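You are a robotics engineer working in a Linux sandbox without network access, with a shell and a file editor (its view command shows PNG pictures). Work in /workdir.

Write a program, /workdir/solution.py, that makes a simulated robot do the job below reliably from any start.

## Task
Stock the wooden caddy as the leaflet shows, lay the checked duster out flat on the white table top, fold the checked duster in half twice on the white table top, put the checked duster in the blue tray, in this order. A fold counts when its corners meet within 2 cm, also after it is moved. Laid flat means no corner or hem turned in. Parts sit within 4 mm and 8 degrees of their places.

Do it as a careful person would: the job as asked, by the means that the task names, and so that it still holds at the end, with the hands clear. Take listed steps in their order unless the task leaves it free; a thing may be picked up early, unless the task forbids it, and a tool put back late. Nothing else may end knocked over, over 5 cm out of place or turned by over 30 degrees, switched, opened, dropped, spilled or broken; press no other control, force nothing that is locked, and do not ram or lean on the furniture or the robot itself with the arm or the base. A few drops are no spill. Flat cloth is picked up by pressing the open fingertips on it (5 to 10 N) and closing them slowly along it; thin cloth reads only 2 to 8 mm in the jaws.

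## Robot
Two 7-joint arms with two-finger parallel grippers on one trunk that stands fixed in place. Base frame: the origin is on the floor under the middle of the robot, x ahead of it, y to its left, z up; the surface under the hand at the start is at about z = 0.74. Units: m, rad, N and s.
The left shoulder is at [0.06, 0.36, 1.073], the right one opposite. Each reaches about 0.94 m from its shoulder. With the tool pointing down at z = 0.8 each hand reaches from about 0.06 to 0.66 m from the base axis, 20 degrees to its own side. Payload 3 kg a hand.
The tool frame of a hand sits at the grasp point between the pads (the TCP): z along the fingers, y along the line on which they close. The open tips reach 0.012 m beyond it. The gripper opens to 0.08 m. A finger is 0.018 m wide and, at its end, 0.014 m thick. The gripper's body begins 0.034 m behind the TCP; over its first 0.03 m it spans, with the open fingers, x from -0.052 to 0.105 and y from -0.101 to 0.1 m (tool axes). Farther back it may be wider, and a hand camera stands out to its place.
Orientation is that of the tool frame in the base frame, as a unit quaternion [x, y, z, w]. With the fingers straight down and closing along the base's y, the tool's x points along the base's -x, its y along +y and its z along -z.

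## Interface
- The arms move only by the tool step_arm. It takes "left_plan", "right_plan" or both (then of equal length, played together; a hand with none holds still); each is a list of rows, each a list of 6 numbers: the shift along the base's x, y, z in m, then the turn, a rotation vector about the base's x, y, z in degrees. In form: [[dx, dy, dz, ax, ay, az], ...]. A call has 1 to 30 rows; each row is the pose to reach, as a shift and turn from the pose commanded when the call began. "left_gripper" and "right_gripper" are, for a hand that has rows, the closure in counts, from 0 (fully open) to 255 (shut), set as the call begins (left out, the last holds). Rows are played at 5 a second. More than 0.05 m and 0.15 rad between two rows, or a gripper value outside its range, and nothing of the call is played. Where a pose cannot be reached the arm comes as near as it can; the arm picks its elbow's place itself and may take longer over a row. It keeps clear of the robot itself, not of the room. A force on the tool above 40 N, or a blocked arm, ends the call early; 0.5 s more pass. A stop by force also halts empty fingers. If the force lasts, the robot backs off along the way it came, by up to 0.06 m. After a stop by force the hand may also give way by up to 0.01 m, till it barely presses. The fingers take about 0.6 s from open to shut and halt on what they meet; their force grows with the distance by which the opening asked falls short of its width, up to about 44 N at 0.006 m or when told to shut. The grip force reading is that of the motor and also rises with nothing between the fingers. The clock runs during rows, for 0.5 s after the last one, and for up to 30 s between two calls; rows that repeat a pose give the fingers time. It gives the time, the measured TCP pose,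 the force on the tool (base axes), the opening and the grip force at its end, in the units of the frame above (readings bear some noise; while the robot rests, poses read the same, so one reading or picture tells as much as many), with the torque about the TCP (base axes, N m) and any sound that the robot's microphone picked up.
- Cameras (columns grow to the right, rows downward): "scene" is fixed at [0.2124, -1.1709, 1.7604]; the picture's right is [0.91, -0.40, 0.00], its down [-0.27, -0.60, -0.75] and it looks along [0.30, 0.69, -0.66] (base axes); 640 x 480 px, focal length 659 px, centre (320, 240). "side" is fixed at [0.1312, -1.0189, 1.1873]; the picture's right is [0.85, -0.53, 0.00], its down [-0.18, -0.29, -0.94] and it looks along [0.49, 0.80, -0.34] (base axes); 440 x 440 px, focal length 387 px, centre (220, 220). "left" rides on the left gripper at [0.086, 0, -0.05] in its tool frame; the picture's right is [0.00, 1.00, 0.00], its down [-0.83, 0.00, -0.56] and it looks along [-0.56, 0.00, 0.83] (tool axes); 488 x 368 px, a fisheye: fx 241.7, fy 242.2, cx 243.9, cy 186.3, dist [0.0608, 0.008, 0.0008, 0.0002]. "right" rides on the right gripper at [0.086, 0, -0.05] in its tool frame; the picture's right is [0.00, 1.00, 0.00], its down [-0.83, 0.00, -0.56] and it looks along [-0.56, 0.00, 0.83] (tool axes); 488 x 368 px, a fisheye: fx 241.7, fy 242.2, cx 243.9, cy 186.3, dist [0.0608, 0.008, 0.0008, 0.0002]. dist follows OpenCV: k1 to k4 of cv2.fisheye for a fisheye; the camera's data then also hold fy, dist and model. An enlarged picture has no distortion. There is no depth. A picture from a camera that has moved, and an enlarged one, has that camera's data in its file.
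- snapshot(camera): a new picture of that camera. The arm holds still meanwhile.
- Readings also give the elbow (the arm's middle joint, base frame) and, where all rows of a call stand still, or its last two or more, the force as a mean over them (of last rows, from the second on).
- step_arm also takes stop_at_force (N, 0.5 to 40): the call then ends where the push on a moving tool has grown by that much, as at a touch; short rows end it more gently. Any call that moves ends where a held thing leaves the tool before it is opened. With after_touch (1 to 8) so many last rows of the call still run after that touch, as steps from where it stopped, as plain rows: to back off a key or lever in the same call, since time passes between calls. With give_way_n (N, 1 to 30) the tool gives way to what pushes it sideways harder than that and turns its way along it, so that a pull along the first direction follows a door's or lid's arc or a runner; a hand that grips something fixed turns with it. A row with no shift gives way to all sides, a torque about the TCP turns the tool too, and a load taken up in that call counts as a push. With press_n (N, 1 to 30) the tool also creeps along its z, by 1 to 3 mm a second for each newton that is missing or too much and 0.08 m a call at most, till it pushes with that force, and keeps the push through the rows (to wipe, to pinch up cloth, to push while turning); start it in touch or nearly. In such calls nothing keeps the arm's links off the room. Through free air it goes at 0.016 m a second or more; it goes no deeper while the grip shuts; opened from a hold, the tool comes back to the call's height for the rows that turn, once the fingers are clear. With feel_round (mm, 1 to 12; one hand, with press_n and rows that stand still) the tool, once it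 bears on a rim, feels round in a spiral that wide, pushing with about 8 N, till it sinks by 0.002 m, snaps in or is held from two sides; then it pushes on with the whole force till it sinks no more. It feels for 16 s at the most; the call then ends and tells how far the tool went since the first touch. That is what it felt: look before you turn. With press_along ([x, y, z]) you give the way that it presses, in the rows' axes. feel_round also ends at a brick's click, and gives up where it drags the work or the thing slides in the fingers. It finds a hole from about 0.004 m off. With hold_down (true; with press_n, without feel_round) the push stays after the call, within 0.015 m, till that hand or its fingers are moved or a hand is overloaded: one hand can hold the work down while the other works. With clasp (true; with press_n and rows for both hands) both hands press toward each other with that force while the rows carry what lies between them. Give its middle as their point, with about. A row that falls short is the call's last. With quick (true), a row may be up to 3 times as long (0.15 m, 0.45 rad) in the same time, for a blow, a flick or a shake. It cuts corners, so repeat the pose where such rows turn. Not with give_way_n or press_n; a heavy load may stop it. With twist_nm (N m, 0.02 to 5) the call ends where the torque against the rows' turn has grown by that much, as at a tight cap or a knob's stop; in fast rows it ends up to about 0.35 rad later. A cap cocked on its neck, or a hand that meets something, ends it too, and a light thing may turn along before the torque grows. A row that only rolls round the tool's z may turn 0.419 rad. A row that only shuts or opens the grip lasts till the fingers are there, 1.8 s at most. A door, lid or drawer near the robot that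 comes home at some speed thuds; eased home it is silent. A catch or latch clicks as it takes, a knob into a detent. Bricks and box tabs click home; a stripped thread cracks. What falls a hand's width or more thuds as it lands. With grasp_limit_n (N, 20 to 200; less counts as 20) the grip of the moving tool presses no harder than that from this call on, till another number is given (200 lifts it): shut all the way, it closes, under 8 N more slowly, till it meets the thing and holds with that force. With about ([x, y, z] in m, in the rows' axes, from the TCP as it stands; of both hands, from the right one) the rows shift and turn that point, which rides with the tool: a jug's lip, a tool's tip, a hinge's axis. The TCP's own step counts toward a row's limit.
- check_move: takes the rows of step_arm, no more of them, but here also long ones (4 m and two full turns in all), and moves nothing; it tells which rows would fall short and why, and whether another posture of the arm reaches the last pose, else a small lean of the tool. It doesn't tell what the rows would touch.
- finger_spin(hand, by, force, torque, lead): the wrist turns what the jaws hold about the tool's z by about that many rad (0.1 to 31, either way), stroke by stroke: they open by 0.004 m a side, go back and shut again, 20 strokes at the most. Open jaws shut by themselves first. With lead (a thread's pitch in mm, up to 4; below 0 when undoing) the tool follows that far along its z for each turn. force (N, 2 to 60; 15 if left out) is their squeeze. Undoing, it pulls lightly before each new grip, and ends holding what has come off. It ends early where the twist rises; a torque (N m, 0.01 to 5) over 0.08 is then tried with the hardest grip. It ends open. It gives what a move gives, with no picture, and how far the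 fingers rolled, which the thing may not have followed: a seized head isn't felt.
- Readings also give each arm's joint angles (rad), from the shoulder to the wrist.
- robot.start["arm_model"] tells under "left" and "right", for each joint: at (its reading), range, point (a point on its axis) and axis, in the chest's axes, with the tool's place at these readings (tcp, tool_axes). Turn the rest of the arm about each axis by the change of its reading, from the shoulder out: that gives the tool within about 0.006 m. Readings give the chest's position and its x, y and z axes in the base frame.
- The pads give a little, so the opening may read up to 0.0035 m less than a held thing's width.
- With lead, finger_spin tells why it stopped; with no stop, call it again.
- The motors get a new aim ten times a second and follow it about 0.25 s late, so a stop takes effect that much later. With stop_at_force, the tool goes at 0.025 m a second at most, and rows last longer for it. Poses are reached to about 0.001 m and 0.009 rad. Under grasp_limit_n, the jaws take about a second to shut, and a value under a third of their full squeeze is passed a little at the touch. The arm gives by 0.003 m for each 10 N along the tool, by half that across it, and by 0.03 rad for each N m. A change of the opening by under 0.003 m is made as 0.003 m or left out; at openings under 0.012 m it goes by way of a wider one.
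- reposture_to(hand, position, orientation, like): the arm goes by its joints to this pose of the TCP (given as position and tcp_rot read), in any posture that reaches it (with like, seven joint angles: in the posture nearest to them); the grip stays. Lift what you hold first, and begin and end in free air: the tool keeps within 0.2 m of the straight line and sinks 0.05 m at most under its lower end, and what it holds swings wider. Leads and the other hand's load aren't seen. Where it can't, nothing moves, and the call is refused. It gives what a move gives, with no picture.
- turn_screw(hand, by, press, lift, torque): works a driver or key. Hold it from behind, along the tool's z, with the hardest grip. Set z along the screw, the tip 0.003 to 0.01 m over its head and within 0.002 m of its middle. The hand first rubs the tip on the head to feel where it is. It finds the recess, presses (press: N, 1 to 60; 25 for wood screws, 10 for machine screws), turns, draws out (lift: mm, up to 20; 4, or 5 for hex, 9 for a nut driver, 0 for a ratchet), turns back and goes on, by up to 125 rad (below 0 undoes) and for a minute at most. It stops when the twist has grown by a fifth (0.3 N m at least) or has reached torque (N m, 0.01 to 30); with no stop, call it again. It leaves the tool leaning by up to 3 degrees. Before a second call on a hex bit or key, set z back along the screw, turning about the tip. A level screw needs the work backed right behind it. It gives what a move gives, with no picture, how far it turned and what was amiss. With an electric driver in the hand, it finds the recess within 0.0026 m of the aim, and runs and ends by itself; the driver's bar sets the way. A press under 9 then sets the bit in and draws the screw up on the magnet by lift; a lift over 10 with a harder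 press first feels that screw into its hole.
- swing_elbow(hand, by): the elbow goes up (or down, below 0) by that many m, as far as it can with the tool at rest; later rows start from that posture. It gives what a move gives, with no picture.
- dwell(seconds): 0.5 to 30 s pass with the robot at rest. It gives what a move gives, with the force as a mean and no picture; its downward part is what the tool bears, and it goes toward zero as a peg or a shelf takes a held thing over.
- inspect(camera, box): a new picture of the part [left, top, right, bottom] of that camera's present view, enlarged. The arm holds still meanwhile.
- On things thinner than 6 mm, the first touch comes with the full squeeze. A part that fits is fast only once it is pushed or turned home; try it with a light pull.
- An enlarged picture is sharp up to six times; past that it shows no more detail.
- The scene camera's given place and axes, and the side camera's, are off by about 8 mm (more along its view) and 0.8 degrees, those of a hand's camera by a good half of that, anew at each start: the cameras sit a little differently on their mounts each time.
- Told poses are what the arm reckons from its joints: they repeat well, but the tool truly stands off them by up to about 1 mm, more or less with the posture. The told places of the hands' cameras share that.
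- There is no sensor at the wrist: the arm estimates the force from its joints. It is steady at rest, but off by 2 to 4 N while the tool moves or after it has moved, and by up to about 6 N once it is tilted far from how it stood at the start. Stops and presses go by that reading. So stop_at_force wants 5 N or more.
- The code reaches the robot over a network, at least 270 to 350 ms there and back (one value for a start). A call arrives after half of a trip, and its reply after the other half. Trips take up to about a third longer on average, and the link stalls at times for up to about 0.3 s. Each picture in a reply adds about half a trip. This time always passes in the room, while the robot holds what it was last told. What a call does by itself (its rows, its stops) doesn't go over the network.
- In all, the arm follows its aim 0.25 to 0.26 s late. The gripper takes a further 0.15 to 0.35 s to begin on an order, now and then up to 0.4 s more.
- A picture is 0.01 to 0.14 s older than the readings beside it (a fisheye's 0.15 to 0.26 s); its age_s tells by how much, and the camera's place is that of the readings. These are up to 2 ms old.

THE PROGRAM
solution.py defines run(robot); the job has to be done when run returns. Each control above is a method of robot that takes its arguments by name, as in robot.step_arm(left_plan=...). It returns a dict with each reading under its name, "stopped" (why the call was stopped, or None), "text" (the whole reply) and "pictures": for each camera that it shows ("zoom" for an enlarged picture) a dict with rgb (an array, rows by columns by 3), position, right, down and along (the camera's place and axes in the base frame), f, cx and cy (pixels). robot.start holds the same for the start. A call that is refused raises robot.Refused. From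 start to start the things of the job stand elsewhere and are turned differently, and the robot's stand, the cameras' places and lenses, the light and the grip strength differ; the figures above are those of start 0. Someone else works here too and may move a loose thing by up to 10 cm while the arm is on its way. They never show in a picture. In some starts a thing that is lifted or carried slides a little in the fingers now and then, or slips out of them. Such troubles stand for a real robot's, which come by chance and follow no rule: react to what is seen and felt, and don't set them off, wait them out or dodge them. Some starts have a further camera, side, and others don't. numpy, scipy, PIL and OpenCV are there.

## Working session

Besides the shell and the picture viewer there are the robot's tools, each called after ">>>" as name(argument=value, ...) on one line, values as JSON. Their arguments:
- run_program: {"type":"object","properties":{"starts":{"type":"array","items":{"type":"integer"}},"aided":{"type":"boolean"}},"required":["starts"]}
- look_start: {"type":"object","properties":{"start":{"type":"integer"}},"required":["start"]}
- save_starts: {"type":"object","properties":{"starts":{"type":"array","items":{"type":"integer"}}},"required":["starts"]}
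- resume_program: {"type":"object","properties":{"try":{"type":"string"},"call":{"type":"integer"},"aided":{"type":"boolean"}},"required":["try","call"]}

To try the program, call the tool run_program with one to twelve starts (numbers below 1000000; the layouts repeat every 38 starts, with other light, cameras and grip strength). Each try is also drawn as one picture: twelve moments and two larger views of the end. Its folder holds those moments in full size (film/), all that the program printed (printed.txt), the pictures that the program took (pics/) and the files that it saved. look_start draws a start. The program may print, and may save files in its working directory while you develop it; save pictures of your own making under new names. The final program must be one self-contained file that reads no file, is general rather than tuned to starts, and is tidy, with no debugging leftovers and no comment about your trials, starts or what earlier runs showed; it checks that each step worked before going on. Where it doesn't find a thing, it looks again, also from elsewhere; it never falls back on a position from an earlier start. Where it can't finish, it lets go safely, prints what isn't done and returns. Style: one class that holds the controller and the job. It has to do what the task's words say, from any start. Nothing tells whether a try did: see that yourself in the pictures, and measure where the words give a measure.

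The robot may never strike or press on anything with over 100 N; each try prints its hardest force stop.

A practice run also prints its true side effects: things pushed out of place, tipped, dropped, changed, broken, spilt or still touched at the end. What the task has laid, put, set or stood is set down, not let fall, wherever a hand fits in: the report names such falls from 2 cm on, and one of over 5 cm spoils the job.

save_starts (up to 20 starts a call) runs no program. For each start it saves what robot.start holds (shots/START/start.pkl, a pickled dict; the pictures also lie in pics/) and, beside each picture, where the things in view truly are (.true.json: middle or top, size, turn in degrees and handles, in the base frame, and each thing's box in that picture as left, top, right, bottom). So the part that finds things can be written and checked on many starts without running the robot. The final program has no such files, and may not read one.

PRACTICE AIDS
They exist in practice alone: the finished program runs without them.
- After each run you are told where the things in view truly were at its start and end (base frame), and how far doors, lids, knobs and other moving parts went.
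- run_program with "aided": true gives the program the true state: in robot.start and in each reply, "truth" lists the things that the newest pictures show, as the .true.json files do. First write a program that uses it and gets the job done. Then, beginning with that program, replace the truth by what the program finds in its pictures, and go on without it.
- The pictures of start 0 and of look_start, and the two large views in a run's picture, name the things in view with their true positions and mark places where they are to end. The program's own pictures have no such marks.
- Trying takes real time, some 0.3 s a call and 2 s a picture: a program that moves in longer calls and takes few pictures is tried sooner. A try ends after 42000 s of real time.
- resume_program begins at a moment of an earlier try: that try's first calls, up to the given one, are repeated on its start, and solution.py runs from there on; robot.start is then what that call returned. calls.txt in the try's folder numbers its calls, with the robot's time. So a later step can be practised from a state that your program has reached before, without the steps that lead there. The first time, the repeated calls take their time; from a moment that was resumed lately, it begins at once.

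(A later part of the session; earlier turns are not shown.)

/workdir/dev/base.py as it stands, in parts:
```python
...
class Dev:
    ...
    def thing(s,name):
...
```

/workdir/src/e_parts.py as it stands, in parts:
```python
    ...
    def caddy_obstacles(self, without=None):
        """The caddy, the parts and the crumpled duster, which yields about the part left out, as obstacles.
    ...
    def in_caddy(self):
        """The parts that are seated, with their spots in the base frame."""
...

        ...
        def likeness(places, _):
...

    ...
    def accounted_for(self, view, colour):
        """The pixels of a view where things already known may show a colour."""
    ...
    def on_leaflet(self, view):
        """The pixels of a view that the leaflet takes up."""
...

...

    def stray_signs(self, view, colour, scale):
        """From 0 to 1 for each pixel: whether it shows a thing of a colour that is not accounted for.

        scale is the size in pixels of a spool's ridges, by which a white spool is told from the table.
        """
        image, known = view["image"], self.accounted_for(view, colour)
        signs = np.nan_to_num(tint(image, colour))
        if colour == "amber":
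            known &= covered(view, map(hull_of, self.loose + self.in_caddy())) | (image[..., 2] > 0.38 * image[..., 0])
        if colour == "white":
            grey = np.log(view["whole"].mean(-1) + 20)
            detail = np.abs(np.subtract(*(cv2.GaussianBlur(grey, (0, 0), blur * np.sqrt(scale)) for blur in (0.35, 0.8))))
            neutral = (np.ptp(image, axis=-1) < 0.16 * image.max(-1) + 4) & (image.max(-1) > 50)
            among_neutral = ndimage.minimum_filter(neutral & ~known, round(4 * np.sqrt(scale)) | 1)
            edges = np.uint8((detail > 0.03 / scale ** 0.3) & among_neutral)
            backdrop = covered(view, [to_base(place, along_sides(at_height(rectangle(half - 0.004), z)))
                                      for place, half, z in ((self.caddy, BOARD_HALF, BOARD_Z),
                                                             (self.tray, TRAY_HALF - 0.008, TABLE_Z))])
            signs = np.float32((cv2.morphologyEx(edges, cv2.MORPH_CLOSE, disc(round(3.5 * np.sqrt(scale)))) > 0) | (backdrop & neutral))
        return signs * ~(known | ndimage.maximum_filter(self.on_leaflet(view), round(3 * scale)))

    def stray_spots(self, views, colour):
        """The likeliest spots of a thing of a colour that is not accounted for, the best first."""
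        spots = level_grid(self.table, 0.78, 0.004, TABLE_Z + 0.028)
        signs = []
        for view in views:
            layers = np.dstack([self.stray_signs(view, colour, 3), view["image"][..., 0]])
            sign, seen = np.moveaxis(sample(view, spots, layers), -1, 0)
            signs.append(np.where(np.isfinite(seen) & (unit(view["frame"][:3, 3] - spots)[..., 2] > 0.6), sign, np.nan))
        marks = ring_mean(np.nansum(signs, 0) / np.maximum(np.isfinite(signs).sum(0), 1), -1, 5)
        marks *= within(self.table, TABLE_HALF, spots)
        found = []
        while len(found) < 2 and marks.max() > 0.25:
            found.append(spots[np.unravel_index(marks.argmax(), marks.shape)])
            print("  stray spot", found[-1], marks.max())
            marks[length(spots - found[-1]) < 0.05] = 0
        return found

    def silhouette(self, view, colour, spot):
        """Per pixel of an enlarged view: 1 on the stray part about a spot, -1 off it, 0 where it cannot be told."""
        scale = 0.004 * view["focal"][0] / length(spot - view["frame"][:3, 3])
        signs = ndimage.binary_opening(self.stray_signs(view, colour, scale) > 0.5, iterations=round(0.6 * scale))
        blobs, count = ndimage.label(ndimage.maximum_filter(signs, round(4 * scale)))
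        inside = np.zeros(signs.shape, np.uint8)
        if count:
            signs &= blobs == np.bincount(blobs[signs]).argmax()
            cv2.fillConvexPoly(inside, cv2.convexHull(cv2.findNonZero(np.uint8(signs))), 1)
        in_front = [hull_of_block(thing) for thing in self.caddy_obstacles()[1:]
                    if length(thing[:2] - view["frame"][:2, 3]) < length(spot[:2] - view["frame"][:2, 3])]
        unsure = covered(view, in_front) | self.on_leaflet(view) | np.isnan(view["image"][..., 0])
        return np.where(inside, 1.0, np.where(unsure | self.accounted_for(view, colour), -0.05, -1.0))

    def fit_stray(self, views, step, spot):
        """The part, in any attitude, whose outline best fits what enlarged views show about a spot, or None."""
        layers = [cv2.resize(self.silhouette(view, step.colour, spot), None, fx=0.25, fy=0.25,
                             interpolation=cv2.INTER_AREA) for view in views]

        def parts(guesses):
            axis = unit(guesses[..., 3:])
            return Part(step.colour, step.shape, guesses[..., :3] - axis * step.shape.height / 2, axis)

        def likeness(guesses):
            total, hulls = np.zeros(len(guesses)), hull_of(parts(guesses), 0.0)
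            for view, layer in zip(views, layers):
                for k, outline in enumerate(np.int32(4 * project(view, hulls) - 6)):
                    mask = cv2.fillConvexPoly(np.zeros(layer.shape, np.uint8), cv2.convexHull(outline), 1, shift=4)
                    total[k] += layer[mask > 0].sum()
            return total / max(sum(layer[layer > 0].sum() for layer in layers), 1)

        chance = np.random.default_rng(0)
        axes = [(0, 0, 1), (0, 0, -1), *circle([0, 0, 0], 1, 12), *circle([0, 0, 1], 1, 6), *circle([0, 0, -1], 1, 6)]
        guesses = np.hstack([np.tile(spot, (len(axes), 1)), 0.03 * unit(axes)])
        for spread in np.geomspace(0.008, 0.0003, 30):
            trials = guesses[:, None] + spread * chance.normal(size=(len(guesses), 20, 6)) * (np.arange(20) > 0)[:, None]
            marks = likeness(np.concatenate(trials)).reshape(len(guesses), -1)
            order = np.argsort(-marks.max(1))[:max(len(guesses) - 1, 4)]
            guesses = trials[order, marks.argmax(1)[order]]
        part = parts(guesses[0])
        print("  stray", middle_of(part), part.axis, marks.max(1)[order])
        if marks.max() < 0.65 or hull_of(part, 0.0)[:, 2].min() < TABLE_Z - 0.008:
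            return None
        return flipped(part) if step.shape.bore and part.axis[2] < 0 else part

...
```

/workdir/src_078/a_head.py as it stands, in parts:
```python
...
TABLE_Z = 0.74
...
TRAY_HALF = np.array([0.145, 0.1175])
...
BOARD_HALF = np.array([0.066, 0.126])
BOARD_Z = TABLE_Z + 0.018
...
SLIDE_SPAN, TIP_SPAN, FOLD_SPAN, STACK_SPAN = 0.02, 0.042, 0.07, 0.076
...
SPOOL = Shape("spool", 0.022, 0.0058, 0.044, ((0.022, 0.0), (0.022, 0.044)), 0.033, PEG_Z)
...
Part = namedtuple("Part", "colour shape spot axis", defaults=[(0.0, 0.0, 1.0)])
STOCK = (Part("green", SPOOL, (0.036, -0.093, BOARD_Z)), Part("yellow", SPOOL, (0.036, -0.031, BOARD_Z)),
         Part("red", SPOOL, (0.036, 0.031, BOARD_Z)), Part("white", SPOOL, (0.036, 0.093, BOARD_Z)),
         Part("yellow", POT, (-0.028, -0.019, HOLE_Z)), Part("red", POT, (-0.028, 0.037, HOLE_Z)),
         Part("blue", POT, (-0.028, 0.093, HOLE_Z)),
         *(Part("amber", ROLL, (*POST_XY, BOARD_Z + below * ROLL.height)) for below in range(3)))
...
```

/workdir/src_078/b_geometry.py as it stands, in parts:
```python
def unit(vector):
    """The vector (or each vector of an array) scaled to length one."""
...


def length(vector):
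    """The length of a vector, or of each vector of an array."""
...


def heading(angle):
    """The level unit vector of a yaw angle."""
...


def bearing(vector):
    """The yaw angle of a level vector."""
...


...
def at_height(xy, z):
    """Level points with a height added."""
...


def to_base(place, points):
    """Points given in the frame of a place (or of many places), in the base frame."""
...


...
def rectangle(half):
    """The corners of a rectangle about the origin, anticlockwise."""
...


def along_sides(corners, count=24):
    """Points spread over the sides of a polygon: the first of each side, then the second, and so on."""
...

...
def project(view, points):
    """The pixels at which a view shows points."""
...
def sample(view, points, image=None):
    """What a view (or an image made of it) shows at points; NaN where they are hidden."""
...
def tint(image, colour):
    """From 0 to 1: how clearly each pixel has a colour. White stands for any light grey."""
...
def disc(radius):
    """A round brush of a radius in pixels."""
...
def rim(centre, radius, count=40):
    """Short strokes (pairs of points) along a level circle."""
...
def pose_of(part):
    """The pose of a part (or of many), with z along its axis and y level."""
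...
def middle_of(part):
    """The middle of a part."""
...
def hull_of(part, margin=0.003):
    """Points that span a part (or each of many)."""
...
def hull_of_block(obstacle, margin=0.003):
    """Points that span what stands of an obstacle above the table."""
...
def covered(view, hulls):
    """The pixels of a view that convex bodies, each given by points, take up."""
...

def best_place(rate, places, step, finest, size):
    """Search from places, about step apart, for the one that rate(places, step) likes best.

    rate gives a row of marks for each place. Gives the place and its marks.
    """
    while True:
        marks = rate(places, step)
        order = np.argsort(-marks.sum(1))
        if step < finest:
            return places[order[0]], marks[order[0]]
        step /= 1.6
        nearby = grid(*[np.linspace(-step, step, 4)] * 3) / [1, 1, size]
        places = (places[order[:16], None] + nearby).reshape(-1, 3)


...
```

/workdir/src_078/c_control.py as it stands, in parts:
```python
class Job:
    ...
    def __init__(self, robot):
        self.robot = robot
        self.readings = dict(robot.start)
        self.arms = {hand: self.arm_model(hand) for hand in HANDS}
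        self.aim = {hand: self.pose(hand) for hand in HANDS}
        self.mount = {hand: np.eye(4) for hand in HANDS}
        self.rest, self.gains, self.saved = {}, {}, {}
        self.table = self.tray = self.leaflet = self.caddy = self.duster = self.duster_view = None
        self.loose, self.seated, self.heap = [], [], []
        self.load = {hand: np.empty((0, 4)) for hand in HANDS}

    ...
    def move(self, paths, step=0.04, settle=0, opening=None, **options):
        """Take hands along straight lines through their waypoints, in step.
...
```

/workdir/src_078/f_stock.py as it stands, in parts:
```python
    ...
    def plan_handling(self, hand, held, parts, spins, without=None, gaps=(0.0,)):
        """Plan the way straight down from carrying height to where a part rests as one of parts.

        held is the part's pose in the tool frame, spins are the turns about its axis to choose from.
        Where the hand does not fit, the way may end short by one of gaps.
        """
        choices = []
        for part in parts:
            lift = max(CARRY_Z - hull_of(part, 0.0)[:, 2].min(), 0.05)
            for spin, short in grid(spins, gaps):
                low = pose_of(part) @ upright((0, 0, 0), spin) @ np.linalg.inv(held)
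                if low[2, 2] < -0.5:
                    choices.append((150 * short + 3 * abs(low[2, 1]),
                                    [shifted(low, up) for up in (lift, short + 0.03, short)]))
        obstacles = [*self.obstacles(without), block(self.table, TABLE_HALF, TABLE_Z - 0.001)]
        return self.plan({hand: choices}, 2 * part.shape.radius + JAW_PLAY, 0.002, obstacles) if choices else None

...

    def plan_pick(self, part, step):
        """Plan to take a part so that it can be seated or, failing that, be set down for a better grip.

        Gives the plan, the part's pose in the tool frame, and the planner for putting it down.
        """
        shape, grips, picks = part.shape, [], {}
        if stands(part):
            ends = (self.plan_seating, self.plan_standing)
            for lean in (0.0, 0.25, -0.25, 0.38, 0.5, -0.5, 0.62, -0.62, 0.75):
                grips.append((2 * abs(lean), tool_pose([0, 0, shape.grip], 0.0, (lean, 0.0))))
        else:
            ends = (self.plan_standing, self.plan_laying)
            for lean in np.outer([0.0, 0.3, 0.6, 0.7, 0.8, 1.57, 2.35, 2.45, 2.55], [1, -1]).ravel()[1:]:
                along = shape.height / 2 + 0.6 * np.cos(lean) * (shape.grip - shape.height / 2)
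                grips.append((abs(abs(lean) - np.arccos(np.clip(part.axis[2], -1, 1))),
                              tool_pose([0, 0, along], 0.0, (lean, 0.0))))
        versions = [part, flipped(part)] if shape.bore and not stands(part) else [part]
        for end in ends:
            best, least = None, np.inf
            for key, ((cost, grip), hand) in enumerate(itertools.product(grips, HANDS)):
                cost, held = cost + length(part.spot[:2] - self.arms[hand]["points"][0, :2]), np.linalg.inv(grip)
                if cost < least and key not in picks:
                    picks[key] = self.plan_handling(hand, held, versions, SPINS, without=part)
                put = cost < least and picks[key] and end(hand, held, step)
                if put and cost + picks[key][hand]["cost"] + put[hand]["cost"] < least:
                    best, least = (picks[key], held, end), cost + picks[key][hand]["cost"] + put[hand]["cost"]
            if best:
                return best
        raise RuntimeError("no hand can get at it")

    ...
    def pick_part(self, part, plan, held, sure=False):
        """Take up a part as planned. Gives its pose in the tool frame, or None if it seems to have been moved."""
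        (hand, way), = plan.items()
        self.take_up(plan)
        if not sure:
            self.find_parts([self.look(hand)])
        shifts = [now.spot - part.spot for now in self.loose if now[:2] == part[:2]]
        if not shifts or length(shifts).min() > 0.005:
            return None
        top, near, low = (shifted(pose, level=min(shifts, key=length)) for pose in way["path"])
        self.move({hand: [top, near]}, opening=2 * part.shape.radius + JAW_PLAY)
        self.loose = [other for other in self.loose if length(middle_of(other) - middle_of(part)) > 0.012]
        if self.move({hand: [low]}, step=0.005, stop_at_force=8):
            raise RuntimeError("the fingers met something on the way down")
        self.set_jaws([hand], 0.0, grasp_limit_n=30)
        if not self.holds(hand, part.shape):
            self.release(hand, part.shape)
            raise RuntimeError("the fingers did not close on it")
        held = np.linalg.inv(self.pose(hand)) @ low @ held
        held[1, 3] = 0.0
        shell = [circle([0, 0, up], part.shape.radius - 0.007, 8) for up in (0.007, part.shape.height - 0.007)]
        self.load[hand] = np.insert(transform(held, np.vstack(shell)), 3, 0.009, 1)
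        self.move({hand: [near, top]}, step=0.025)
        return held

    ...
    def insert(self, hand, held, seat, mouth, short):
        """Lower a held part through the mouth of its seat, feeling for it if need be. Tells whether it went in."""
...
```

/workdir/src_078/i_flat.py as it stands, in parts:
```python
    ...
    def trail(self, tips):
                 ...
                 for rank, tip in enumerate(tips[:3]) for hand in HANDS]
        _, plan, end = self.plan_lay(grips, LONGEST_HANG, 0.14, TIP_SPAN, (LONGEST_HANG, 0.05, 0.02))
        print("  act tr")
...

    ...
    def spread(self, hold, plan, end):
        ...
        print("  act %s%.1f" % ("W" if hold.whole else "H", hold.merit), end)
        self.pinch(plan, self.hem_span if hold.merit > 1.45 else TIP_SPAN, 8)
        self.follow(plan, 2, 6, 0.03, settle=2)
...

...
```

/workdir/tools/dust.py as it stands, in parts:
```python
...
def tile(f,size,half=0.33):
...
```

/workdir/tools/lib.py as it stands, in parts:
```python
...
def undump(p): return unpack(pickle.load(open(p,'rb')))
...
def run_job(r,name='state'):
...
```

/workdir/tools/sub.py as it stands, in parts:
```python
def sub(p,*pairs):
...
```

View /workdir/view/a.png

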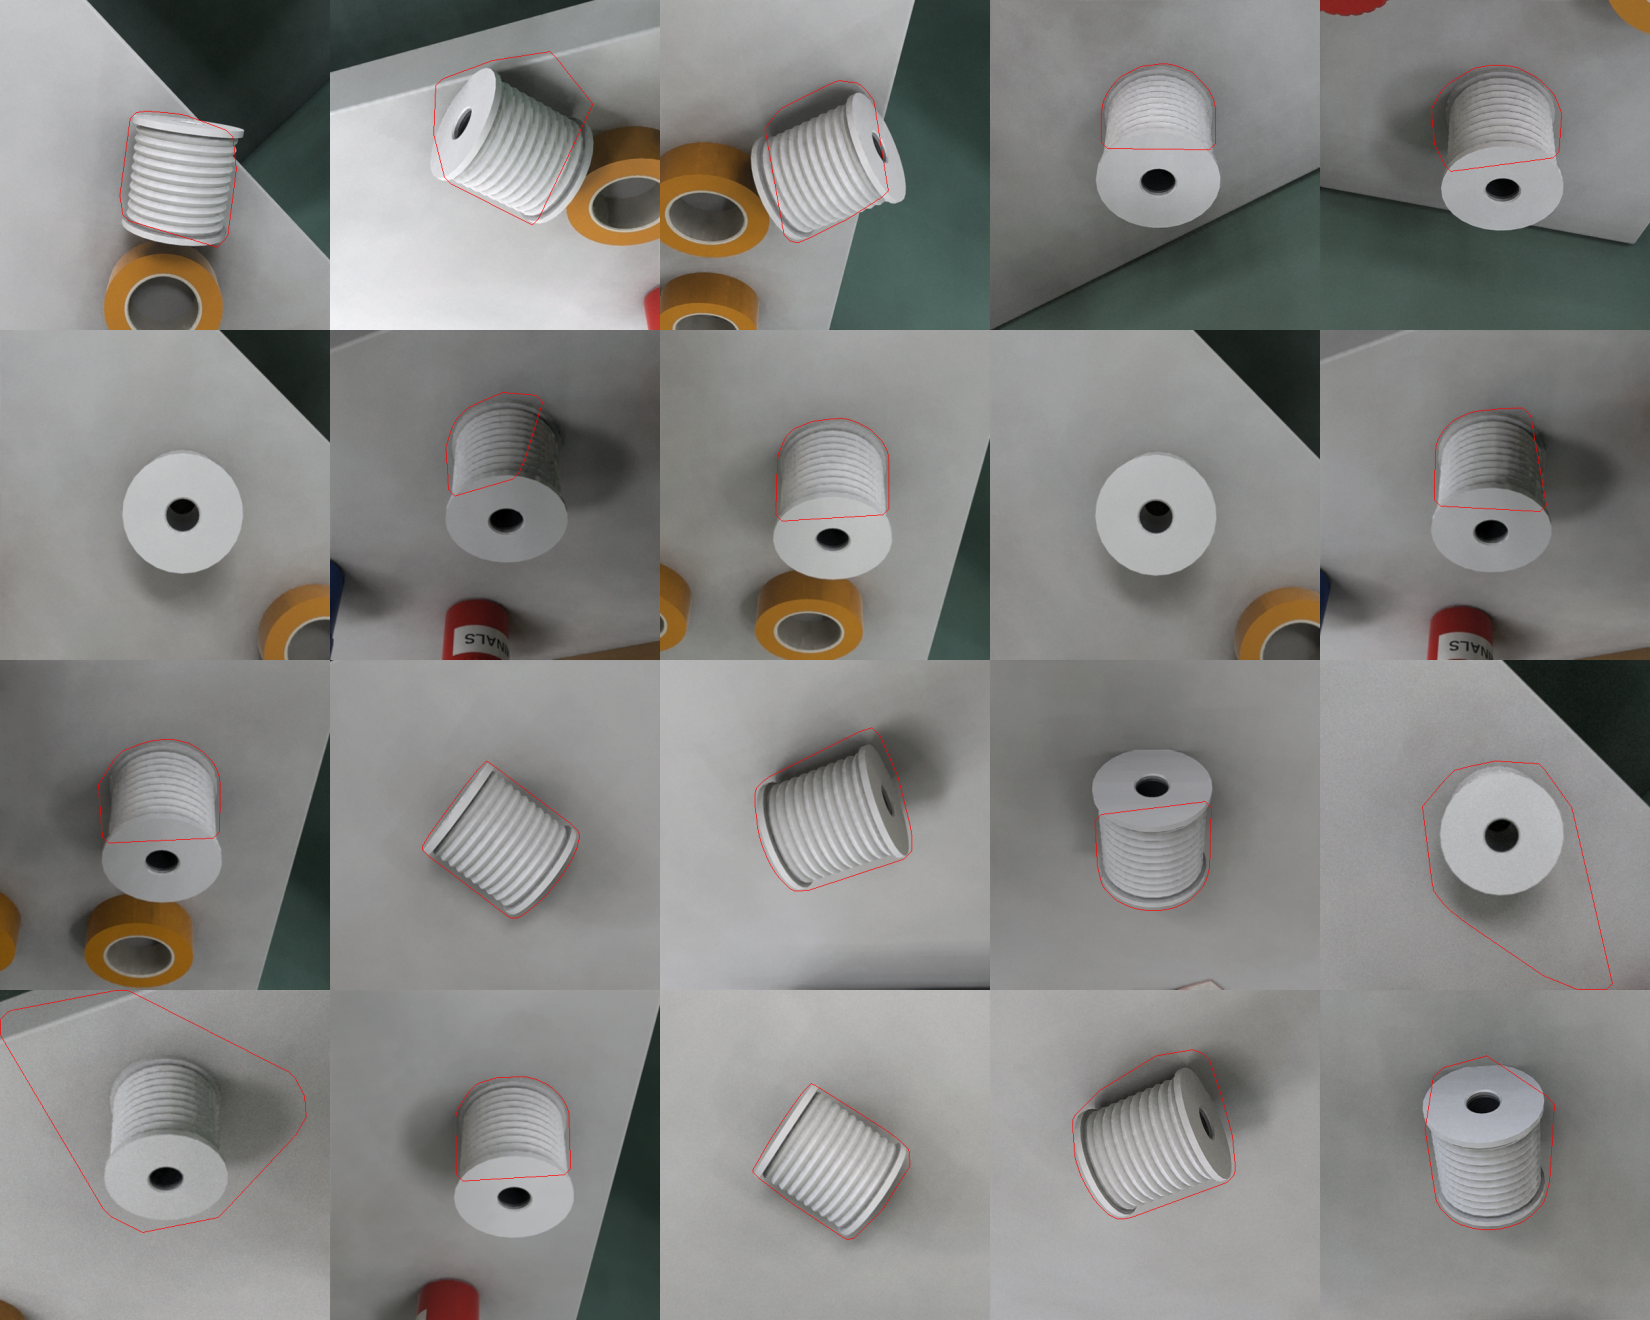

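```bash
cd /workdir && cp src_078/e_parts.py src/e_parts.py && python3 - <<'E'
import sys; sys.path.insert(0,'tools')
from sub import *
s=open('src/e_parts.py').read()
a=s.index("    def stray_signs("); b=s.index("    def stray_spots(")
s=s[:a]+'''    def stray_signs(self, view, colour):
        """From 0 to 1 for each pixel: whether it shows a thing of a colour that is not accounted for.

        A white spool is told from the table by its ridges.
        """
        image, known = view["image"], self.accounted_for(view, colour)
        signs = np.nan_to_num(tint(image, colour))
        if colour == "amber":
            known &= covered(view, map(hull_of, self.loose + self.in_caddy())) | (image[..., 2] > 0.38 * image[..., 0])
        if colour == "white":
            grey = np.log(view["whole"].mean(-1) + 20)
            detail = np.abs(cv2.GaussianBlur(grey, (0, 0), 0.6) - cv2.GaussianBlur(grey, (0, 0), 1.5))
            neutral = np.ptp(image, axis=-1) < 0.16 * image.max(-1) + 6
            edges = np.uint8((detail > 0.02) & ndimage.minimum_filter(neutral & ~known, 7))
            backdrop = covered(view, [to_base(place, along_sides(at_height(rectangle(half - 0.004), z)))
                                      for place, half, z in ((self.caddy, BOARD_HALF, BOARD_Z),
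                                                             (self.tray, TRAY_HALF - 0.008, TABLE_Z))])
            signs = np.float32((cv2.morphologyEx(edges, cv2.MORPH_CLOSE, disc(6)) > 0) | (backdrop & neutral))
        return signs * ~(known | ndimage.maximum_filter(self.on_leaflet(view), round(0.035 * view["focal"][0])))

'''+s[b:]
s=s.replace("self.stray_signs(view, colour, 3)","self.stray_signs(view, colour)")
a=s.index("    def silhouette("); b=s.index("        chance = np.random")
s=s[:a]+'''    def silhouette(self, view, colour, spot):
        """An enlarged view at a quarter of its size: 1 on the stray part about a spot, -1 off it, else about 0."""
        signs = ndimage.binary_opening(self.stray_signs(view, colour) > 0.5, iterations=10)
        blobs, count = ndimage.label(ndimage.maximum_filter(signs, 80))
        inside = np.zeros(signs.shape, np.uint8)
        if count:
            signs &= blobs == np.bincount(blobs[signs]).argmax()
            cv2.fillConvexPoly(inside, cv2.convexHull(cv2.findNonZero(np.uint8(signs))), 1)
        in_front = [hull_of_block(thing) for thing in self.caddy_obstacles()[1:]
                    if length(thing[:2] - view["frame"][:2, 3]) < length(spot[:2] - view["frame"][:2, 3])]
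        unsure = covered(view, in_front) | self.on_leaflet(view) | np.isnan(view["image"][..., 0])
        layer = np.where(inside, 1.0, np.where(unsure | self.accounted_for(view, colour), -0.05, -1.0))
        return cv2.resize(layer, None, fx=0.25, fy=0.25, interpolation=cv2.INTER_AREA)

    def fit_stray(self, views, step, spot):
        """The part, in any attitude, that best fits what enlarged views show about a spot, or None."""
        if step.colour == "white":
            match, enough, layers = ridge_match, 0.3, [edge_ways(view["image"]) for view in views]
        else:
            match, enough, layers = outline_match, 0.65, [self.silhouette(view, step.colour, spot) for view in views]

        def parts(guesses):
            axis = unit(guesses[..., 3:])
            return Part(step.colour, step.shape, guesses[..., :3] - axis * step.shape.height / 2, axis)

'''+s[b:]
s=s.replace("marks = likeness(np.concatenate(trials))","marks = match(views, layers, parts(np.concatenate(trials)))").replace("marks.max() < 0.65 or hull_of","marks.max() < enough or hull_of")
open('src/e_parts.py','w').write(s)
sub('src/b_geometry.py','''def best_place(''','''def outline_match(views, silhouettes, parts):
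    """Up to 1 for each of many parts: how well its outlines fill the silhouettes of views."""
    total, hulls = np.zeros(len(parts.spot)), hull_of(parts, 0.0)
    for view, layer in zip(views, silhouettes):
        for k, outline in enumerate(np.int32(4 * project(view, hulls) - 6)):
            mask = cv2.fillConvexPoly(np.zeros(layer.shape, np.uint8), cv2.convexHull(outline), 1, shift=4)
            total[k] += layer[mask > 0].sum()
    return total / max(sum(layer[layer > 0].sum() for layer in silhouettes), 1)


def edge_ways(image):
    """At each pixel, a vector at twice the angle of the edges about it, and as long (up to 1) as they are clear."""
    down, right = np.gradient(cv2.GaussianBlur(np.log(image.mean(-1) + 20), (0, 0), 2))
    down, right = (slope - cv2.GaussianBlur(slope, (0, 0), 6) for slope in (down, right))
    sums = cv2.GaussianBlur(np.dstack([down ** 2 - right ** 2, -2 * down * right, down ** 2 + right ** 2]), (0, 0), 2)
    return np.nan_to_num(sums[..., :2] / (sums[..., 2:] + 2e-5))


def ridge_match(views, ways, spools):
    """Up to 1 for each of many spools: how well its ridges, rims and bore run along the edges of views."""
    strokes = np.vstack([rim([0, 0, up], SPOOL.radius - 0.002, 20) for up in np.linspace(0.003, 0.041, 7)])
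    normals = at_height(unit(strokes[:, 0, :2]), 0.0)
    for up, radius in itertools.product((0.0, SPOOL.height), (SPOOL.radius, SPOOL.bore)):
        strokes = np.vstack([strokes, rim([0, 0, up], radius, 20)])
        normals = np.vstack([normals, np.tile([0.0, 0.0, np.sign(up - 0.01)], (20, 1))])
    pose, total, weight = pose_of(spools), 0.0, 0.0
    strokes = np.einsum("nij,mkj->nmki", pose[:, :3, :3], strokes) + pose[:, None, None, :3, 3]
    normals = np.einsum("nij,mj->nmi", pose[:, :3, :3], normals)
    for view, layer in zip(views, ways):
        facing = np.clip(3 * (unit(view["frame"][:3, 3] - strokes[:, :, 0]) * normals).sum(-1), 0, 1)
        doubled = heading(2 * bearing(np.diff(project(view, strokes), axis=2)[:, :, 0]))
        total += (facing * np.nansum(sample(view, strokes[:, :, 0], layer) * doubled, -1)).sum(1)
        weight += facing.sum(1)
    return total / weight


def best_place(''')
E
cat > tools/strays.py <<'E'
from lib import *
ims=[]
for f in sorted(glob.glob('runs/*/stray*.pkl')):
    d=undump(f)
    if (d['step']==3)!=(sys.argv[1]=='w') or len(d['views'])<2 or not d['truth']: continue
    j=run_job(f.rsplit('/',1)[0],f.rsplit('/',1)[1][:-4]); j.heap=j.heap if np.ndim(j.heap)==2 else []
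    t=min(d['truth'],key=lambda t:length(np.subtract(t['centre'],d['spot']))); t0=time.time()
    import io,contextlib; o=io.StringIO()
    with contextlib.redirect_stdout(o): p=j.fit_stray(d['views'],STOCK[d['step']],d['spot'])
    print(f[5:-4],d['step'],'off %.0f'%(1000*length(np.subtract(t['centre'],d['spot']))),'tilt',t['tilt'],o.getvalue().split('[')[-1][:5],*([] if p is None else [np.round((middle_of(p)-t['centre'])*1000),round(np.degrees(np.arccos(p.axis[2])))]),'%.1fs'%(time.time()-t0))
E
python3 tools/strays.py w
```

```text
022_start1/stray2 3 off 7 tilt 90 0.840 [-0. -1.  1.] 88 1.8s
022_start2/stray1 3 off 8 tilt 90 0.832 [ 0. -1.  3.] 88 1.9s
022_start8/stray2 3 off 8 tilt 90 0.846 [-0.  1.  1.] 89 1.8s
022_start8/stray3 3 off 15 tilt 0 0.796 [ 0.  1. -1.] 2 1.8s
023_start6/stray1 3 off 8 tilt 0 0.804 [-1.  1. -1.] 2 1.7s
074_start12/stray1 3 off 8 tilt 0 0.797 [-0.  0.  0.] 1 1.8s
078_start15/stray1 3 off 10 tilt 90 0.831 [ 1.  1. -0.] 90 1.8s
078_start15/stray2 3 off 17 tilt 90 0.838 [ 1.  1. -0.] 90 1.7s
078_start15/stray3 3 off 36 tilt 90 0.831 [ 1.  0. -0.] 90 1.8s
078_start15/stray4 3 off 478 tilt 90 0.554 1.8s
078_start15/stray5 3 off 12 tilt 90 0.827 [ 1.  1. -1.] 90 1.8s
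078_start18/stray1 3 off 9 tilt 0 0.747 [ 0. -0. -2.] 1 1.4s
078_start18/stray2 3 off 9 tilt 0 0.754 [ 0. -1. -1.] 1 1.4s
078_start18/stray3 3 off 59 tilt 0 0.740 [-1. -0. -1.] 5 1.4s
078_start18/stray4 3 off 12 tilt 0 0.769 [ 1. -1. -2.] 2 1.4s
078_start18/stray5 3 off 818 tilt 0 0.269 1.8s
078_start18/stray6 3 off 8 tilt 0 0.750 [ 1.  1. -1.] 3 1.4s
078_start18/stray7 3 off 47 tilt 0 0.733 [-1. -1. -2.] 2 1.4s
078_start21/stray1 3 off 8 tilt 0 0.790 [-1.  0. -1.] 3 1.8s
078_start21/stray2 3 off 6 tilt 0 0.802 [-0.  0. -1.] 2 1.7s
```

```bash
cd /workdir && python3 - <<'E'
import sys; sys.path.insert(0,'tools')
from sub import *
sub('src/e_parts.py',"match, enough, layers = ridge_match, 0.3,","match, layers = ridge_match,")
sub('src/e_parts.py',"match, enough, layers = outline_match, 0.65,","match, layers = outline_match,")
sub('src/e_parts.py',"marks.max() < enough","marks.max() < 0.65")
sub('src/f_stock.py','''    def plan_pick(self, part, step):
        """Plan to take a part so that it can be seated or, failing that, be set down for a better grip.

        Gives the plan, the part's pose in the tool frame, and the planner for putting it down.
        """''','''    def plan_pick(self, part, step):
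        """Plan to take a part so that it can be seated or, failing that, be set down for a better grip.

        Gives the plan, the part's pose in the tool frame, and the planner for putting it down.
        """''')
sub('src/f_stock.py','''                if low[2, 2] < -0.5:
                    choices.append((150 * short + 3 * abs(low[2, 1]),''','''                blocked = sum(length(low - pose)[:3].max() < 0.3 and length((low - pose)[:3, 3]) < 0.03 for pose in self.blocked)
                if low[2, 2] < -0.5 and blocked < 2:
                    choices.append((150 * short + 3 * abs(low[2, 1]) + 3 * blocked,''')
sub('src/f_stock.py','''        if self.move({hand: [low]}, step=0.005, stop_at_force=8):
            raise''','''        if self.move({hand: [low]}, step=0.005, stop_at_force=8) and self.aim[hand][2, 3] > low[2, 3] + 0.004:
            self.blocked.append(low)
            raise''')
sub('src/c_control.py',"self.loose, self.seated, self.heap = [], [], []","self.loose, self.seated, self.heap, self.blocked = [], [], [], []")
E
python3 tools/strays.py c | awk '{ if ($4<40) print }' | cut -c1-70 | paste - - ; grep -B8 'did not close' runs/078_start2[23]/log.txt | cut -c6-170
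```

```text
022_start1/stray1 2 off 7 tilt 90 0.949 [-0.  1. -1.] 89 0.4s	022_start7/stray1 0 off 7 tilt 90 0.870 [-0. -1.  0.] 86 0.4s
022_start7/stray2 0 off 8 tilt 0 0.974 [-0. -0. -0.] 2 0.4s	022_start7/stray3 2 off 15 tilt 90 0.937 [ 0. -1. -1.] 89 0.4s
022_start8/stray1 1 off 7 tilt 90 0.960 [ 0.  1. -1.] 89 0.4s	022_start8/stray4 5 off 11 tilt 88 0.962 [-0.  2. -1.] 85 0.5s
022_start8/stray5 5 off 4 tilt 0 0.962 [-0.  1. -2.] 1 0.4s	022_start8/stray6 7 off 15 tilt 0 0.990 [-1.  1. -0.] 3 0.4s
023_start0/stray1 1 off 9 tilt 0 0.982 [-0.  1.  1.] 1 0.4s	023_start0/stray2 6 off 7 tilt 0 0.954 [-1.  0. -0.] 1 0.6s
023_start12/stray1 5 off 7 tilt 0 0.957 [ 1. -0. -0.] 1 0.4s	023_start18/stray1 8 off 26 tilt 0 0.990 [-0.  1. -0.] 1 0.3s
023_start18/stray2 8 off 21 tilt 0 0.988 [ 0. -0. -1.] 1 0.3s	023_start33/stray1 2 off 10 tilt 0 0.985 [ 1.  2. -1.] 1 0.4s
023_start6/stray2 5 off 15 tilt 0 0.856 [ 1. -1. -2.] 4 0.5s	023_start6/stray3 6 off 15 tilt 0 0.836 [ 0.  0. -3.] 4 0.6s
056_start1/stray1 6 off 28 tilt 0 0.793 [ 1.  1. -2.] 6 0.6s	056_start1/stray2 6 off 26 tilt 0 0.801 [ 1.  1. -2.] 6 0.6s
056_start13/stray1 6 off 8 tilt 0 0.965 [-0.  0. -1.] 0 0.6s	056_start4/stray1 5 off 4 tilt 0 0.976 [ 0.  1. -2.] 1 0.5s
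056_start7/stray1 6 off 5 tilt 0 0.970 [-0.  0. -1.] 1 0.7s	056_start8/stray1 5 off 11 tilt 88 0.980 [ 0. -1. -0.] 89 0.4s
056_start9/stray1 0 off 31 tilt 0 0.878 [-0. -1. -0.] 3 0.4s	060_start1/stray1 5 off 10 tilt 88 0.973 [-0.  0. -0.] 89 0.5s
060_start1/stray2 9 off 37 tilt 0 0.986 [-0.  0.  0.] 3 0.4s	060_start14/stray1 6 off 5 tilt 0 0.971 [ 0. -0. -1.] 0 0.7s
060_start4/stray1 5 off 5 tilt 0 0.977 [ 0.  1. -2.] 1 0.5s	060_start4/stray2 8 off 38 tilt 0 0.986 [-0.  0.  1.] 2 0.4s
060_start8/stray1 2 off 7 tilt 0 0.978 [-0.  1. -0.] 1 0.4s	060_start8/stray2 8 off 36 tilt 0 0.990 [-1.  0.  0.] 1 0.4s
074_start0/stray1 8 off 28 tilt 0 0.993 [ 0.  2. -1.] 1 0.3s	074_start1/stray1 7 off 21 tilt 0 0.991 [-1.  0.  0.] 2 0.4s
074_start12/stray2 5 off 7 tilt 0 0.965 [ 1. -0. -1.] 1 0.5s	074_start3/stray1 8 off 22 tilt 0 0.986 [ 1. -0.  0.] 0 0.4s
074_start4/stray1 5 off 4 tilt 0 0.976 [ 0.  1. -1.] 1 0.4s	074_start4/stray2 5 off 10 tilt 0 0.977 [-0.  0. -1.] 0 0.4s
074_start5/stray1 9 off 36 tilt 0 0.564 0.4s	074_start5/stray2 9 off 28 tilt 0 0.988 [-1. -0. -0.] 1 0.3s
074_start6/stray1 1 off 7 tilt 0 0.986 [ 1.  1. -1.] 1 0.4s	074_start8/stray1 9 off 36 tilt 0 0.99  [-1.  1.  0.] 3 0.4s
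078_start12/stray1 5 off 4 tilt 0 0.962 [ 0.  0. -0.] 1 0.4s	078_start14/stray1 6 off 5 tilt 0 0.975 [ 0. -0. -1.] 1 0.6s
078_start19/stray1 2 off 11 tilt 90 0.981 [ 0.  0. -1.] 89 0.4s	078_start19/stray2 8 off 21 tilt 0 0.993 [-0.  0.  0.] 2 0.3s
078_start20/stray1 1 off 7 tilt 0 0.986 [-0.  0. -0.] 1 0.4s	078_start20/stray2 6 off 6 tilt 0 0.967 [ 0. -1. -2.] 0 0.6s
078_start20/stray3 7 off 23 tilt 0 0.985 [ 1. -1.  1.] 1 0.4s	078_start21/stray10 6 off 10 tilt 88 0.974 [-0.  1. -1.] 92 0.6s
078_start21/stray11 6 off 10 tilt 88 0.975 [-0.  1. -1.] 90 0.6s	078_start21/stray12 6 off 10 tilt 88 0.974 [ 0.  1. -1.] 90 0.6s
078_start21/stray13 6 off 12 tilt 88 0.974 [-1.  2. -1.] 93 0.6s	078_start21/stray3 6 off 10 tilt 88 0.974 [-0.  1. -1.] 90 0.6s
078_start21/stray4 6 off 10 tilt 88 0.972 [-0.  1. -1.] 90 0.6s	078_start21/stray5 6 off 10 tilt 88 0.976 [-0.  1. -1.] 91 0.6s
078_start21/stray6 6 off 10 tilt 88 0.977 [-0.  1. -1.] 90 0.6s	078_start21/stray7 6 off 10 tilt 88 0.978 [ 0.  1. -1.] 91 0.6s
078_start21/stray8 6 off 10 tilt 88 0.975 [-0.  1. -0.] 90 0.6s	078_start21/stray9 6 off 10 tilt 88 0.978 [-0.  1. -1.] 89 0.6s
078_start22/stray1 4 off 16 tilt 0 0.988 [-0.  0. -1.] 1 0.5s	078_start23/stray1 0 off 11 tilt 0 0.910 [-0.  1.  0.] 3 0.4s
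078_start23/stray2 7 off 21 tilt 0 0.993 [1. 0. 1.] 2 0.4s	
078_start22/log.txt-#101 182.1/181 snap left  
078_start22/log.txt-  MOVED yellow terminal pot [0.549, 0.558, 0.764] [0.596, 0.531, 0.764] -88.0 -86.0 tilt 0
078_start22/log.txt-#102 184.6/183 step  l n3 p[0.5488, 0.5576, 0.8111] f[0.1, 1.2, 0.5] w0.0469  
078_start22/log.txt-  MOVED yellow terminal pot [0.596, 0.531, 0.764] [0.628, 0.512, 0.764] -86.0 -83.0 tilt 0
078_start22/log.txt-#103 186.8/184 step  l n7 p[0.5489, 0.5577, 0.781] f[-0.4, -1.1, -2.4] w0.0469  stop_at_force 
078_start22/log.txt-#104 188.4/185 step  l n1 p[0.5489, 0.5577, 0.7811] f[-0.4, -1.0, -2.5] w0.0  
078_start22/log.txt-#105 189.9/185 step  l n1 p[0.5489, 0.5577, 0.7811] f[-0.4, -1.1, -2.5] w0.0475  
078_start22/log.txt-#106 191.9/187 step  l n4 p[0.5489, 0.5575, 0.8804] f[0.3, -1.1, -0.6] w0.0475  
078_start22/log.txt:Trouble with the yellow pot: the fingers did not close on it

078_start23/log.txt-#43 73.3/93 snap left  
078_start23/log.txt-  MOVED green sleeving spool [0.527, 0.501, 0.762] [0.504, 0.445, 0.762] 160.0 160.0 tilt 0
078_start23/log.txt-#44 75.8/97 step  l n3 p[0.5272, 0.5015, 0.8036] f[-0.1, -0.3, -1.0] w0.0549  
078_start23/log.txt-  MOVED green sleeving spool [0.504, 0.445, 0.762] [0.489, 0.408, 0.762] 160.0 160.0 tilt 0
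078_start23/log.txt-#45 78.0/98 step  l n7 p[0.5273, 0.5019, 0.773] f[0.4, 1.1, 0.1] w0.0549  stop_at_force 
078_start23/log.txt-#46 79.7/99 step  l n1 p[0.5271, 0.502, 0.773] f[0.3, 1.1, 0.0] w0.0  
078_start23/log.txt-#47 81.1/99 step  l n1 p[0.5271, 0.502, 0.773] f[0.3, 1.1, 0.1] w0.0549  
078_start23/log.txt-#48 82.7/100 step  l n4 p[0.5261, 0.5023, 0.8804] f[0.3, 0.4, -1.4] w0.0549  
078_start23/log.txt:Trouble with the green spool: the fingers did not close on it
```

```bash
cd /workdir && python3 - <<'E'
import sys; sys.path.insert(0,'tools')
from sub import *
sub('src/f_stock.py','''                blocked = sum(length(low - pose)[:3].max() < 0.3 and length((low - pose)[:3, 3]) < 0.03 for pose in self.blocked)
                if low[2, 2] < -0.5 and blocked < 2:
''','''                if low[2, 2] < -0.5:
                    blocked = sum((np.abs(low - pose) < [0.3, 0.3, 0.3, 0.03]).all() for pose in self.blocked)
''')
sub('src/f_stock.py','''        Where the hand does not fit, the way may end short by one of gaps.
''','''        Where the hand does not fit, the way may end short by one of gaps. Ways that were blocked cost more.
''')
sub('src/i_flat.py',"self.hem_span if hold.merit > 1.45 else TIP_SPAN","TIP_SPAN")
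E
for s in 14 16 17 19 20 22; do echo == $s; grep -B3 -h 'flat True' runs/078_start$s/log.txt | grep 'DUSTER\|lies' | cut -c1-200; grep 'FOLD\|excess' runs/078_start$s/log.txt; done; grep -h 'lies' runs/078_start13/log.txt; python3 tools/seq.py 2>&1 | tail -1; cat tools/seq.py
```

```text
== 14
  DUSTER 8 [[0.431, 0.109], [0.737, 0.038], [0.64, -0.365], [0.336, -0.285]] adj [314. 415. 314. 405.] 0.749 1.0
  lies [ 0.  9.  5.  8. 11.  9.] [-1.01 -0.91  0.53  0.9 ]
  FOLD s40 p8 | s 0,-1 -1,-1 | p 0,-2 0,-1 w3,2 | h -3,-4 -1,-2 | l 0,0 0,0 | e -1,0 0,0 max 314
  excess [2.8025 2.3781 5.7025 3.8536]
  FOLD s40 p12 | s -1,0 -2,1 | p -2,1 -3,1 w3,2 | h 52,-30 0,7 | l 4,-9 -1,8 | e -1,-9 -3,8 max 260
  excess [ 60.7458  75.0799 -12.0986 146.955 ]
== 16
  DUSTER 12 [[0.312, -0.26], [0.601, -0.328], [0.725, 0.049], [0.421, 0.135]] adj [297. 397. 316. 410.] 0.753 0.99
  lies [ 1.  3.  8.  0. 14.  5.] [-1.02  0.88  0.83 -0.99]
  FOLD s40 p8 | s -12,17 1,-2 | p -12,18 1,0 w3,2 | h -13,20 -1,9 | l -13,22 0,4 | e -16,22 0,4 max 320
  excess [8.1304 2.9903 5.393  2.1692]
  FOLD s72 p12 | s -22,-13 5,-1 | p -19,-19 11,-10 w4,7 | h -13,-16 13,-1 | l -14,-13 17,-1 | e -19,-15 13,-3 max 35
  excess [  4.1202 -11.2008   0.8754  22.8592]
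== 17
  DUSTER 10 [[0.42, 0.042], [0.44, -0.263], [0.854, -0.241], [0.826, 0.068]] adj [306. 415. 310. 407.] 0.752 0.98
  lies [-4. -5.  7.  1.  7.  6.] [-0.95  0.81  0.93 -0.9 ]
  FOLD s40 p8 | s 8,17 -1,12 | p 1,11 -1,9 w3,3 | h 0,8 0,9 | l 2,8 0,4 | e 1,8 -1,4 max 322
  excess [8.6049 4.651  1.2319 2.4646]
  FOLD s72 p12 | s -6,3 6,0 | p 0,-3 18,-8 w4,3 | h -2,-1 13,-4 | l 5,0 19,-7 | e 3,0 15,-7 max 24
  excess [ 3.1411  9.3308 -0.0896 19.1919]
== 19
  DUSTER 6 [[0.904, -0.224], [0.84, 0.082], [0.432, 0.003], [0.496, -0.304]] adj [313. 416. 314. 416.] 0.748 1.0
  lies [3. 4. 5. 5. 6. 5.] [ 0.85 -0.96 -1.01  0.81]
  DUSTER 13 [[0.503, -0.363], [0.812, -0.299], [0.729, 0.106], [0.419, 0.039]] adj [316. 413. 317. 411.] 0.745 0.99
  lies [3. 4. 6. 5. 7. 4.] [-1.02  0.84  0.82 -0.99]
  FOLD s40 p8 | s 3,8 -2,9 | p 0,20 -21,23 w3,2 | h 0,13 -16,20 | l 5,14 -10,16 | e 5,14 -9,16 max 330
  excess [17.8412  2.5009  9.4409  1.1367]
  FOLD s40 p12 | s -12,7 17,-8 | p 7,-8 16,-11 w2,2 | h -8,1 11,20 | l 0,1 23,7 | e 0,2 16,6 max 264
  excess [ 99.4693 121.3677  45.9017  35.5296]
  FOLD s40 p8 | s 1,1 2,0 | p 1,0 0,1 w3,3 | h 0,7 0,4 | l 0,4 0,4 | e -1,4 0,4 max 321
  excess [7.6458 4.0077 5.1668 1.3195]
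  FOLD s72 p12 | s 6,0 -2,-2 | p 18,-7 0,-4 w3,6 | h 30,-17 2,-1 | l 36,-15 6,-3 | e 32,-17 4,-5 max 44
  excess [ 8.6046 -5.508  -1.523  41.8102]
== 20
  DUSTER 6 [[0.757, 0.092], [0.779, -0.219], [0.366, -0.253], [0.345, 0.059]] adj [312. 414. 313. 413.] 0.747 1.0
  lies [3. 3. 4. 5. 6. 4.] [-0.99 -0.91  0.89  0.83]
  FOLD s40 p8 | s -2,-8 3,-7 | p -5,-10 0,-9 w3,3 | h 0,-4 0,-6 | l 0,-2 0,-5 | e -1,-2 -1,-5 max 319
  excess [7.0557 4.1423 4.0078 3.7469]
  FOLD s72 p12 | s -7,0 1,0 | p -13,4 -1,3 w4,6 | h -18,8 -4,12 | l -11,17 3,14 | e -15,12 -4,7 max 22
  excess [ 8.0921 -0.4558  6.0518 20.4759]
== 22
  DUSTER 6 [[0.776, 0.068], [0.464, 0.102], [0.404, -0.303], [0.718, -0.339]] adj [314. 409. 316. 411.] 0.749 0.99
  lies [ 4.  3.  5.  4. 11.  5.] [ 1.01 -0.97 -0.89  0.89]
  FOLD s40 p8 | s -7,8 0,10 | p -5,23 -19,25 w3,3 | h -2,13 -4,13 | l 0,11 -1,11 | e -1,11 -1,11 max 327
  excess [14.9156  2.5834  3.9999  2.8781]
  FOLD s40 p12 | s -11,-2 10,-4 | p -2,-4 16,-9 w2,2 | h -4,1 21,-109 | l 0,-2 1,4 | e -1,-2 2,4 max 259
  excess [ 42.5171  71.3193  -3.9004 148.7784]
#110 201.7/196 step  l n4 p[0.6238, 0.4472, 0.7966] f[-0.1, 1.8, -0.1] w0.0355  stop_at_force stopped in row 4 (left hand): the force on the tool changed by as much as was asked; the commanded pose now lies on the row's line, as far along as the tool got
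  lies [-273. -112. -239.  -85.   54.   44.] [-0.18 -0.23 -0.6   0.03]
  lies [ 59. -76. -21. -87.  94.  79.] [-0.75 -0.39 -0.03  0.3 ]
#225 455.3/551 step  l n13 p[0.3134, 0.107, 1.0299] f[0.3, -1.7, 0.9] w0.0027 r n13 p[0.4079, -0.3006, 1.0297] f[-0.5, 3.1, -0.2] w0.0025  stop_at_force stopped in row 6 (left hand): the force on the tool changed by as much as was asked; the commanded pose now lies on the row's line, as far along as the tool got
  lies [104.  20. -15.  40. 156. 131.] [-0.05 -0.51  0.01  0.5 ]
#242 503.3/673 step  l n13 p[0.3128, 0.1067, 1.0373] f[0.1, 0.6, 0.9] w0.0027 r n13 p[0.3988, -0.2619, 1.0362] f[0.2, -0.5, -0.5] w0.0027  stop_at_force stopped in row 5 (left hand): the force on the tool changed by as much as was asked; the commanded pose now lies on the row's line, as far along as the tool got
  lies [  4. -23.   2. -26.  11.   8.] [ 1.07 -1.    0.83  0.83]
#259 552.8/770 step  l n12 p[0.6599, 0.182, 1.034] f[1.0, 1.5, 0.7] w0.0021 r n12 p[0.7437, -0.1752, 1.0339] f[0.4, -0.2, -1.5] w0.0025  stop_at_force stopped in row 3 (left hand): the force on the tool changed by as much as was asked; the commanded pose now lies on the row's line, as far along as the tool got
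  lies [ 1.  3.  6.  5. 20. 13.] [ 1.   -0.86 -0.8   0.94]
  lies [-18. -55.  15.  11.  24.  15.] [ 1.02 -0.7  -0.89  0.89]
#305 658.4/924 step  l n12 p[0.6591, 0.1813, 1.0335] f[1.7, -1.3, 1.4] w0.0027 r n12 p[0.7427, -0.1744, 1.0334] f[0.5, 1.2, -0.8] w0.0025  stop_at_force stopped in row 3 (left hand): the force on the tool changed by as much as was asked; the commanded pose now lies on the row's line, as far along as the tool got
  lies [ 3.  6.  4.  2. 14.  7.] [-1.01 -0.86  0.71  0.93]
  lies [  1. -40.   4.  13.  14.  12.] [-1.05 -0.87  0.75  0.91]
  lies [ -3. -63.   8.  10.  15.   9.] [-1.   -0.85  0.8   0.93]
#377 824.0/1167 step  l n13 p[0.656, 0.1981, 1.0345] f[0.7, -0.9, -0.2] w0.0027 r n13 p[0.7376, -0.152, 1.0338] f[0.6, 1.6, -0.9] w0.0029  stop_at_force stopped in row 3 (left hand): the force on the tool changed by as much as was asked; the commanded pose now lies on the row's line, as far along as the tool got
  lies [ 3.  4.  4.  3. 20. 13.] [ 1.02 -0.84 -0.85  0.93]
IndexError: list index out of range
# seq.py cols size run k... : top views at one scale, with the pinches that followed
exec(open('/workdir/tools/lib.py').read())
import re,os
cols,size=int(sys.argv[1]),int(sys.argv[2]); ims=[]; R=float(os.environ.get('R',0.28))
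for a in sys.argv[3:]:
    if not a.isdigit(): r='/workdir/runs/'+a; log=open(r+'/log.txt').read(); continue
    d=undump(r+'/dust%02d.pkl'%int(a)); O=d['outline']; c=(O.min(0)+O.max(0))/2; st=2*R/size
    im=topshow(sample(d['views'][-1],level_grid(c,R,st,TABLE_Z+0.003))*1.2); n=len(im)
    px=lambda p:tuple(np.int32(np.round((n-1)/2-(np.array(p)[1::-1]-c[::-1])/st)).tolist())
    if d['truth']:
        for k,p in enumerate(d['truth']['own_corners']): cv2.circle(im,px(p),3,(0,255,0) if k%2 else (0,160,255),-1)
    seg=log.split('  DUSTER %d '%int(a))[1].split('  DUSTER')[0]
    for l in [l for l in seg.split('\n') if 'press_n' in l][:1]:
        for p in re.findall(r' p(\[.*?\])',l): cv2.circle(im,px(eval(p)),6,(0,0,255),2)
    cv2.putText(im,r.split('start')[1]+'.'+a+' '+' '.join(re.findall(r'taut (\S+)',seg)+re.findall(r'  act (\S+)',seg)),(2,14),0,0.5,(255,0,255),2); ims.append(cv2.resize(im,(size,size)))
montage(ims,cols,'/workdir/view/a.png')
```

```bash
cd /workdir && R=0.25 python3 tools/seq.py 5 380 078_start16 12 13 14 078_start17 11 12 078_start19 6 7 13 14 15 078_start20 6 7 8 078_start22 6 7 078_start13 5 6 9 14 078_start14 9
```

```text
(no output)
```

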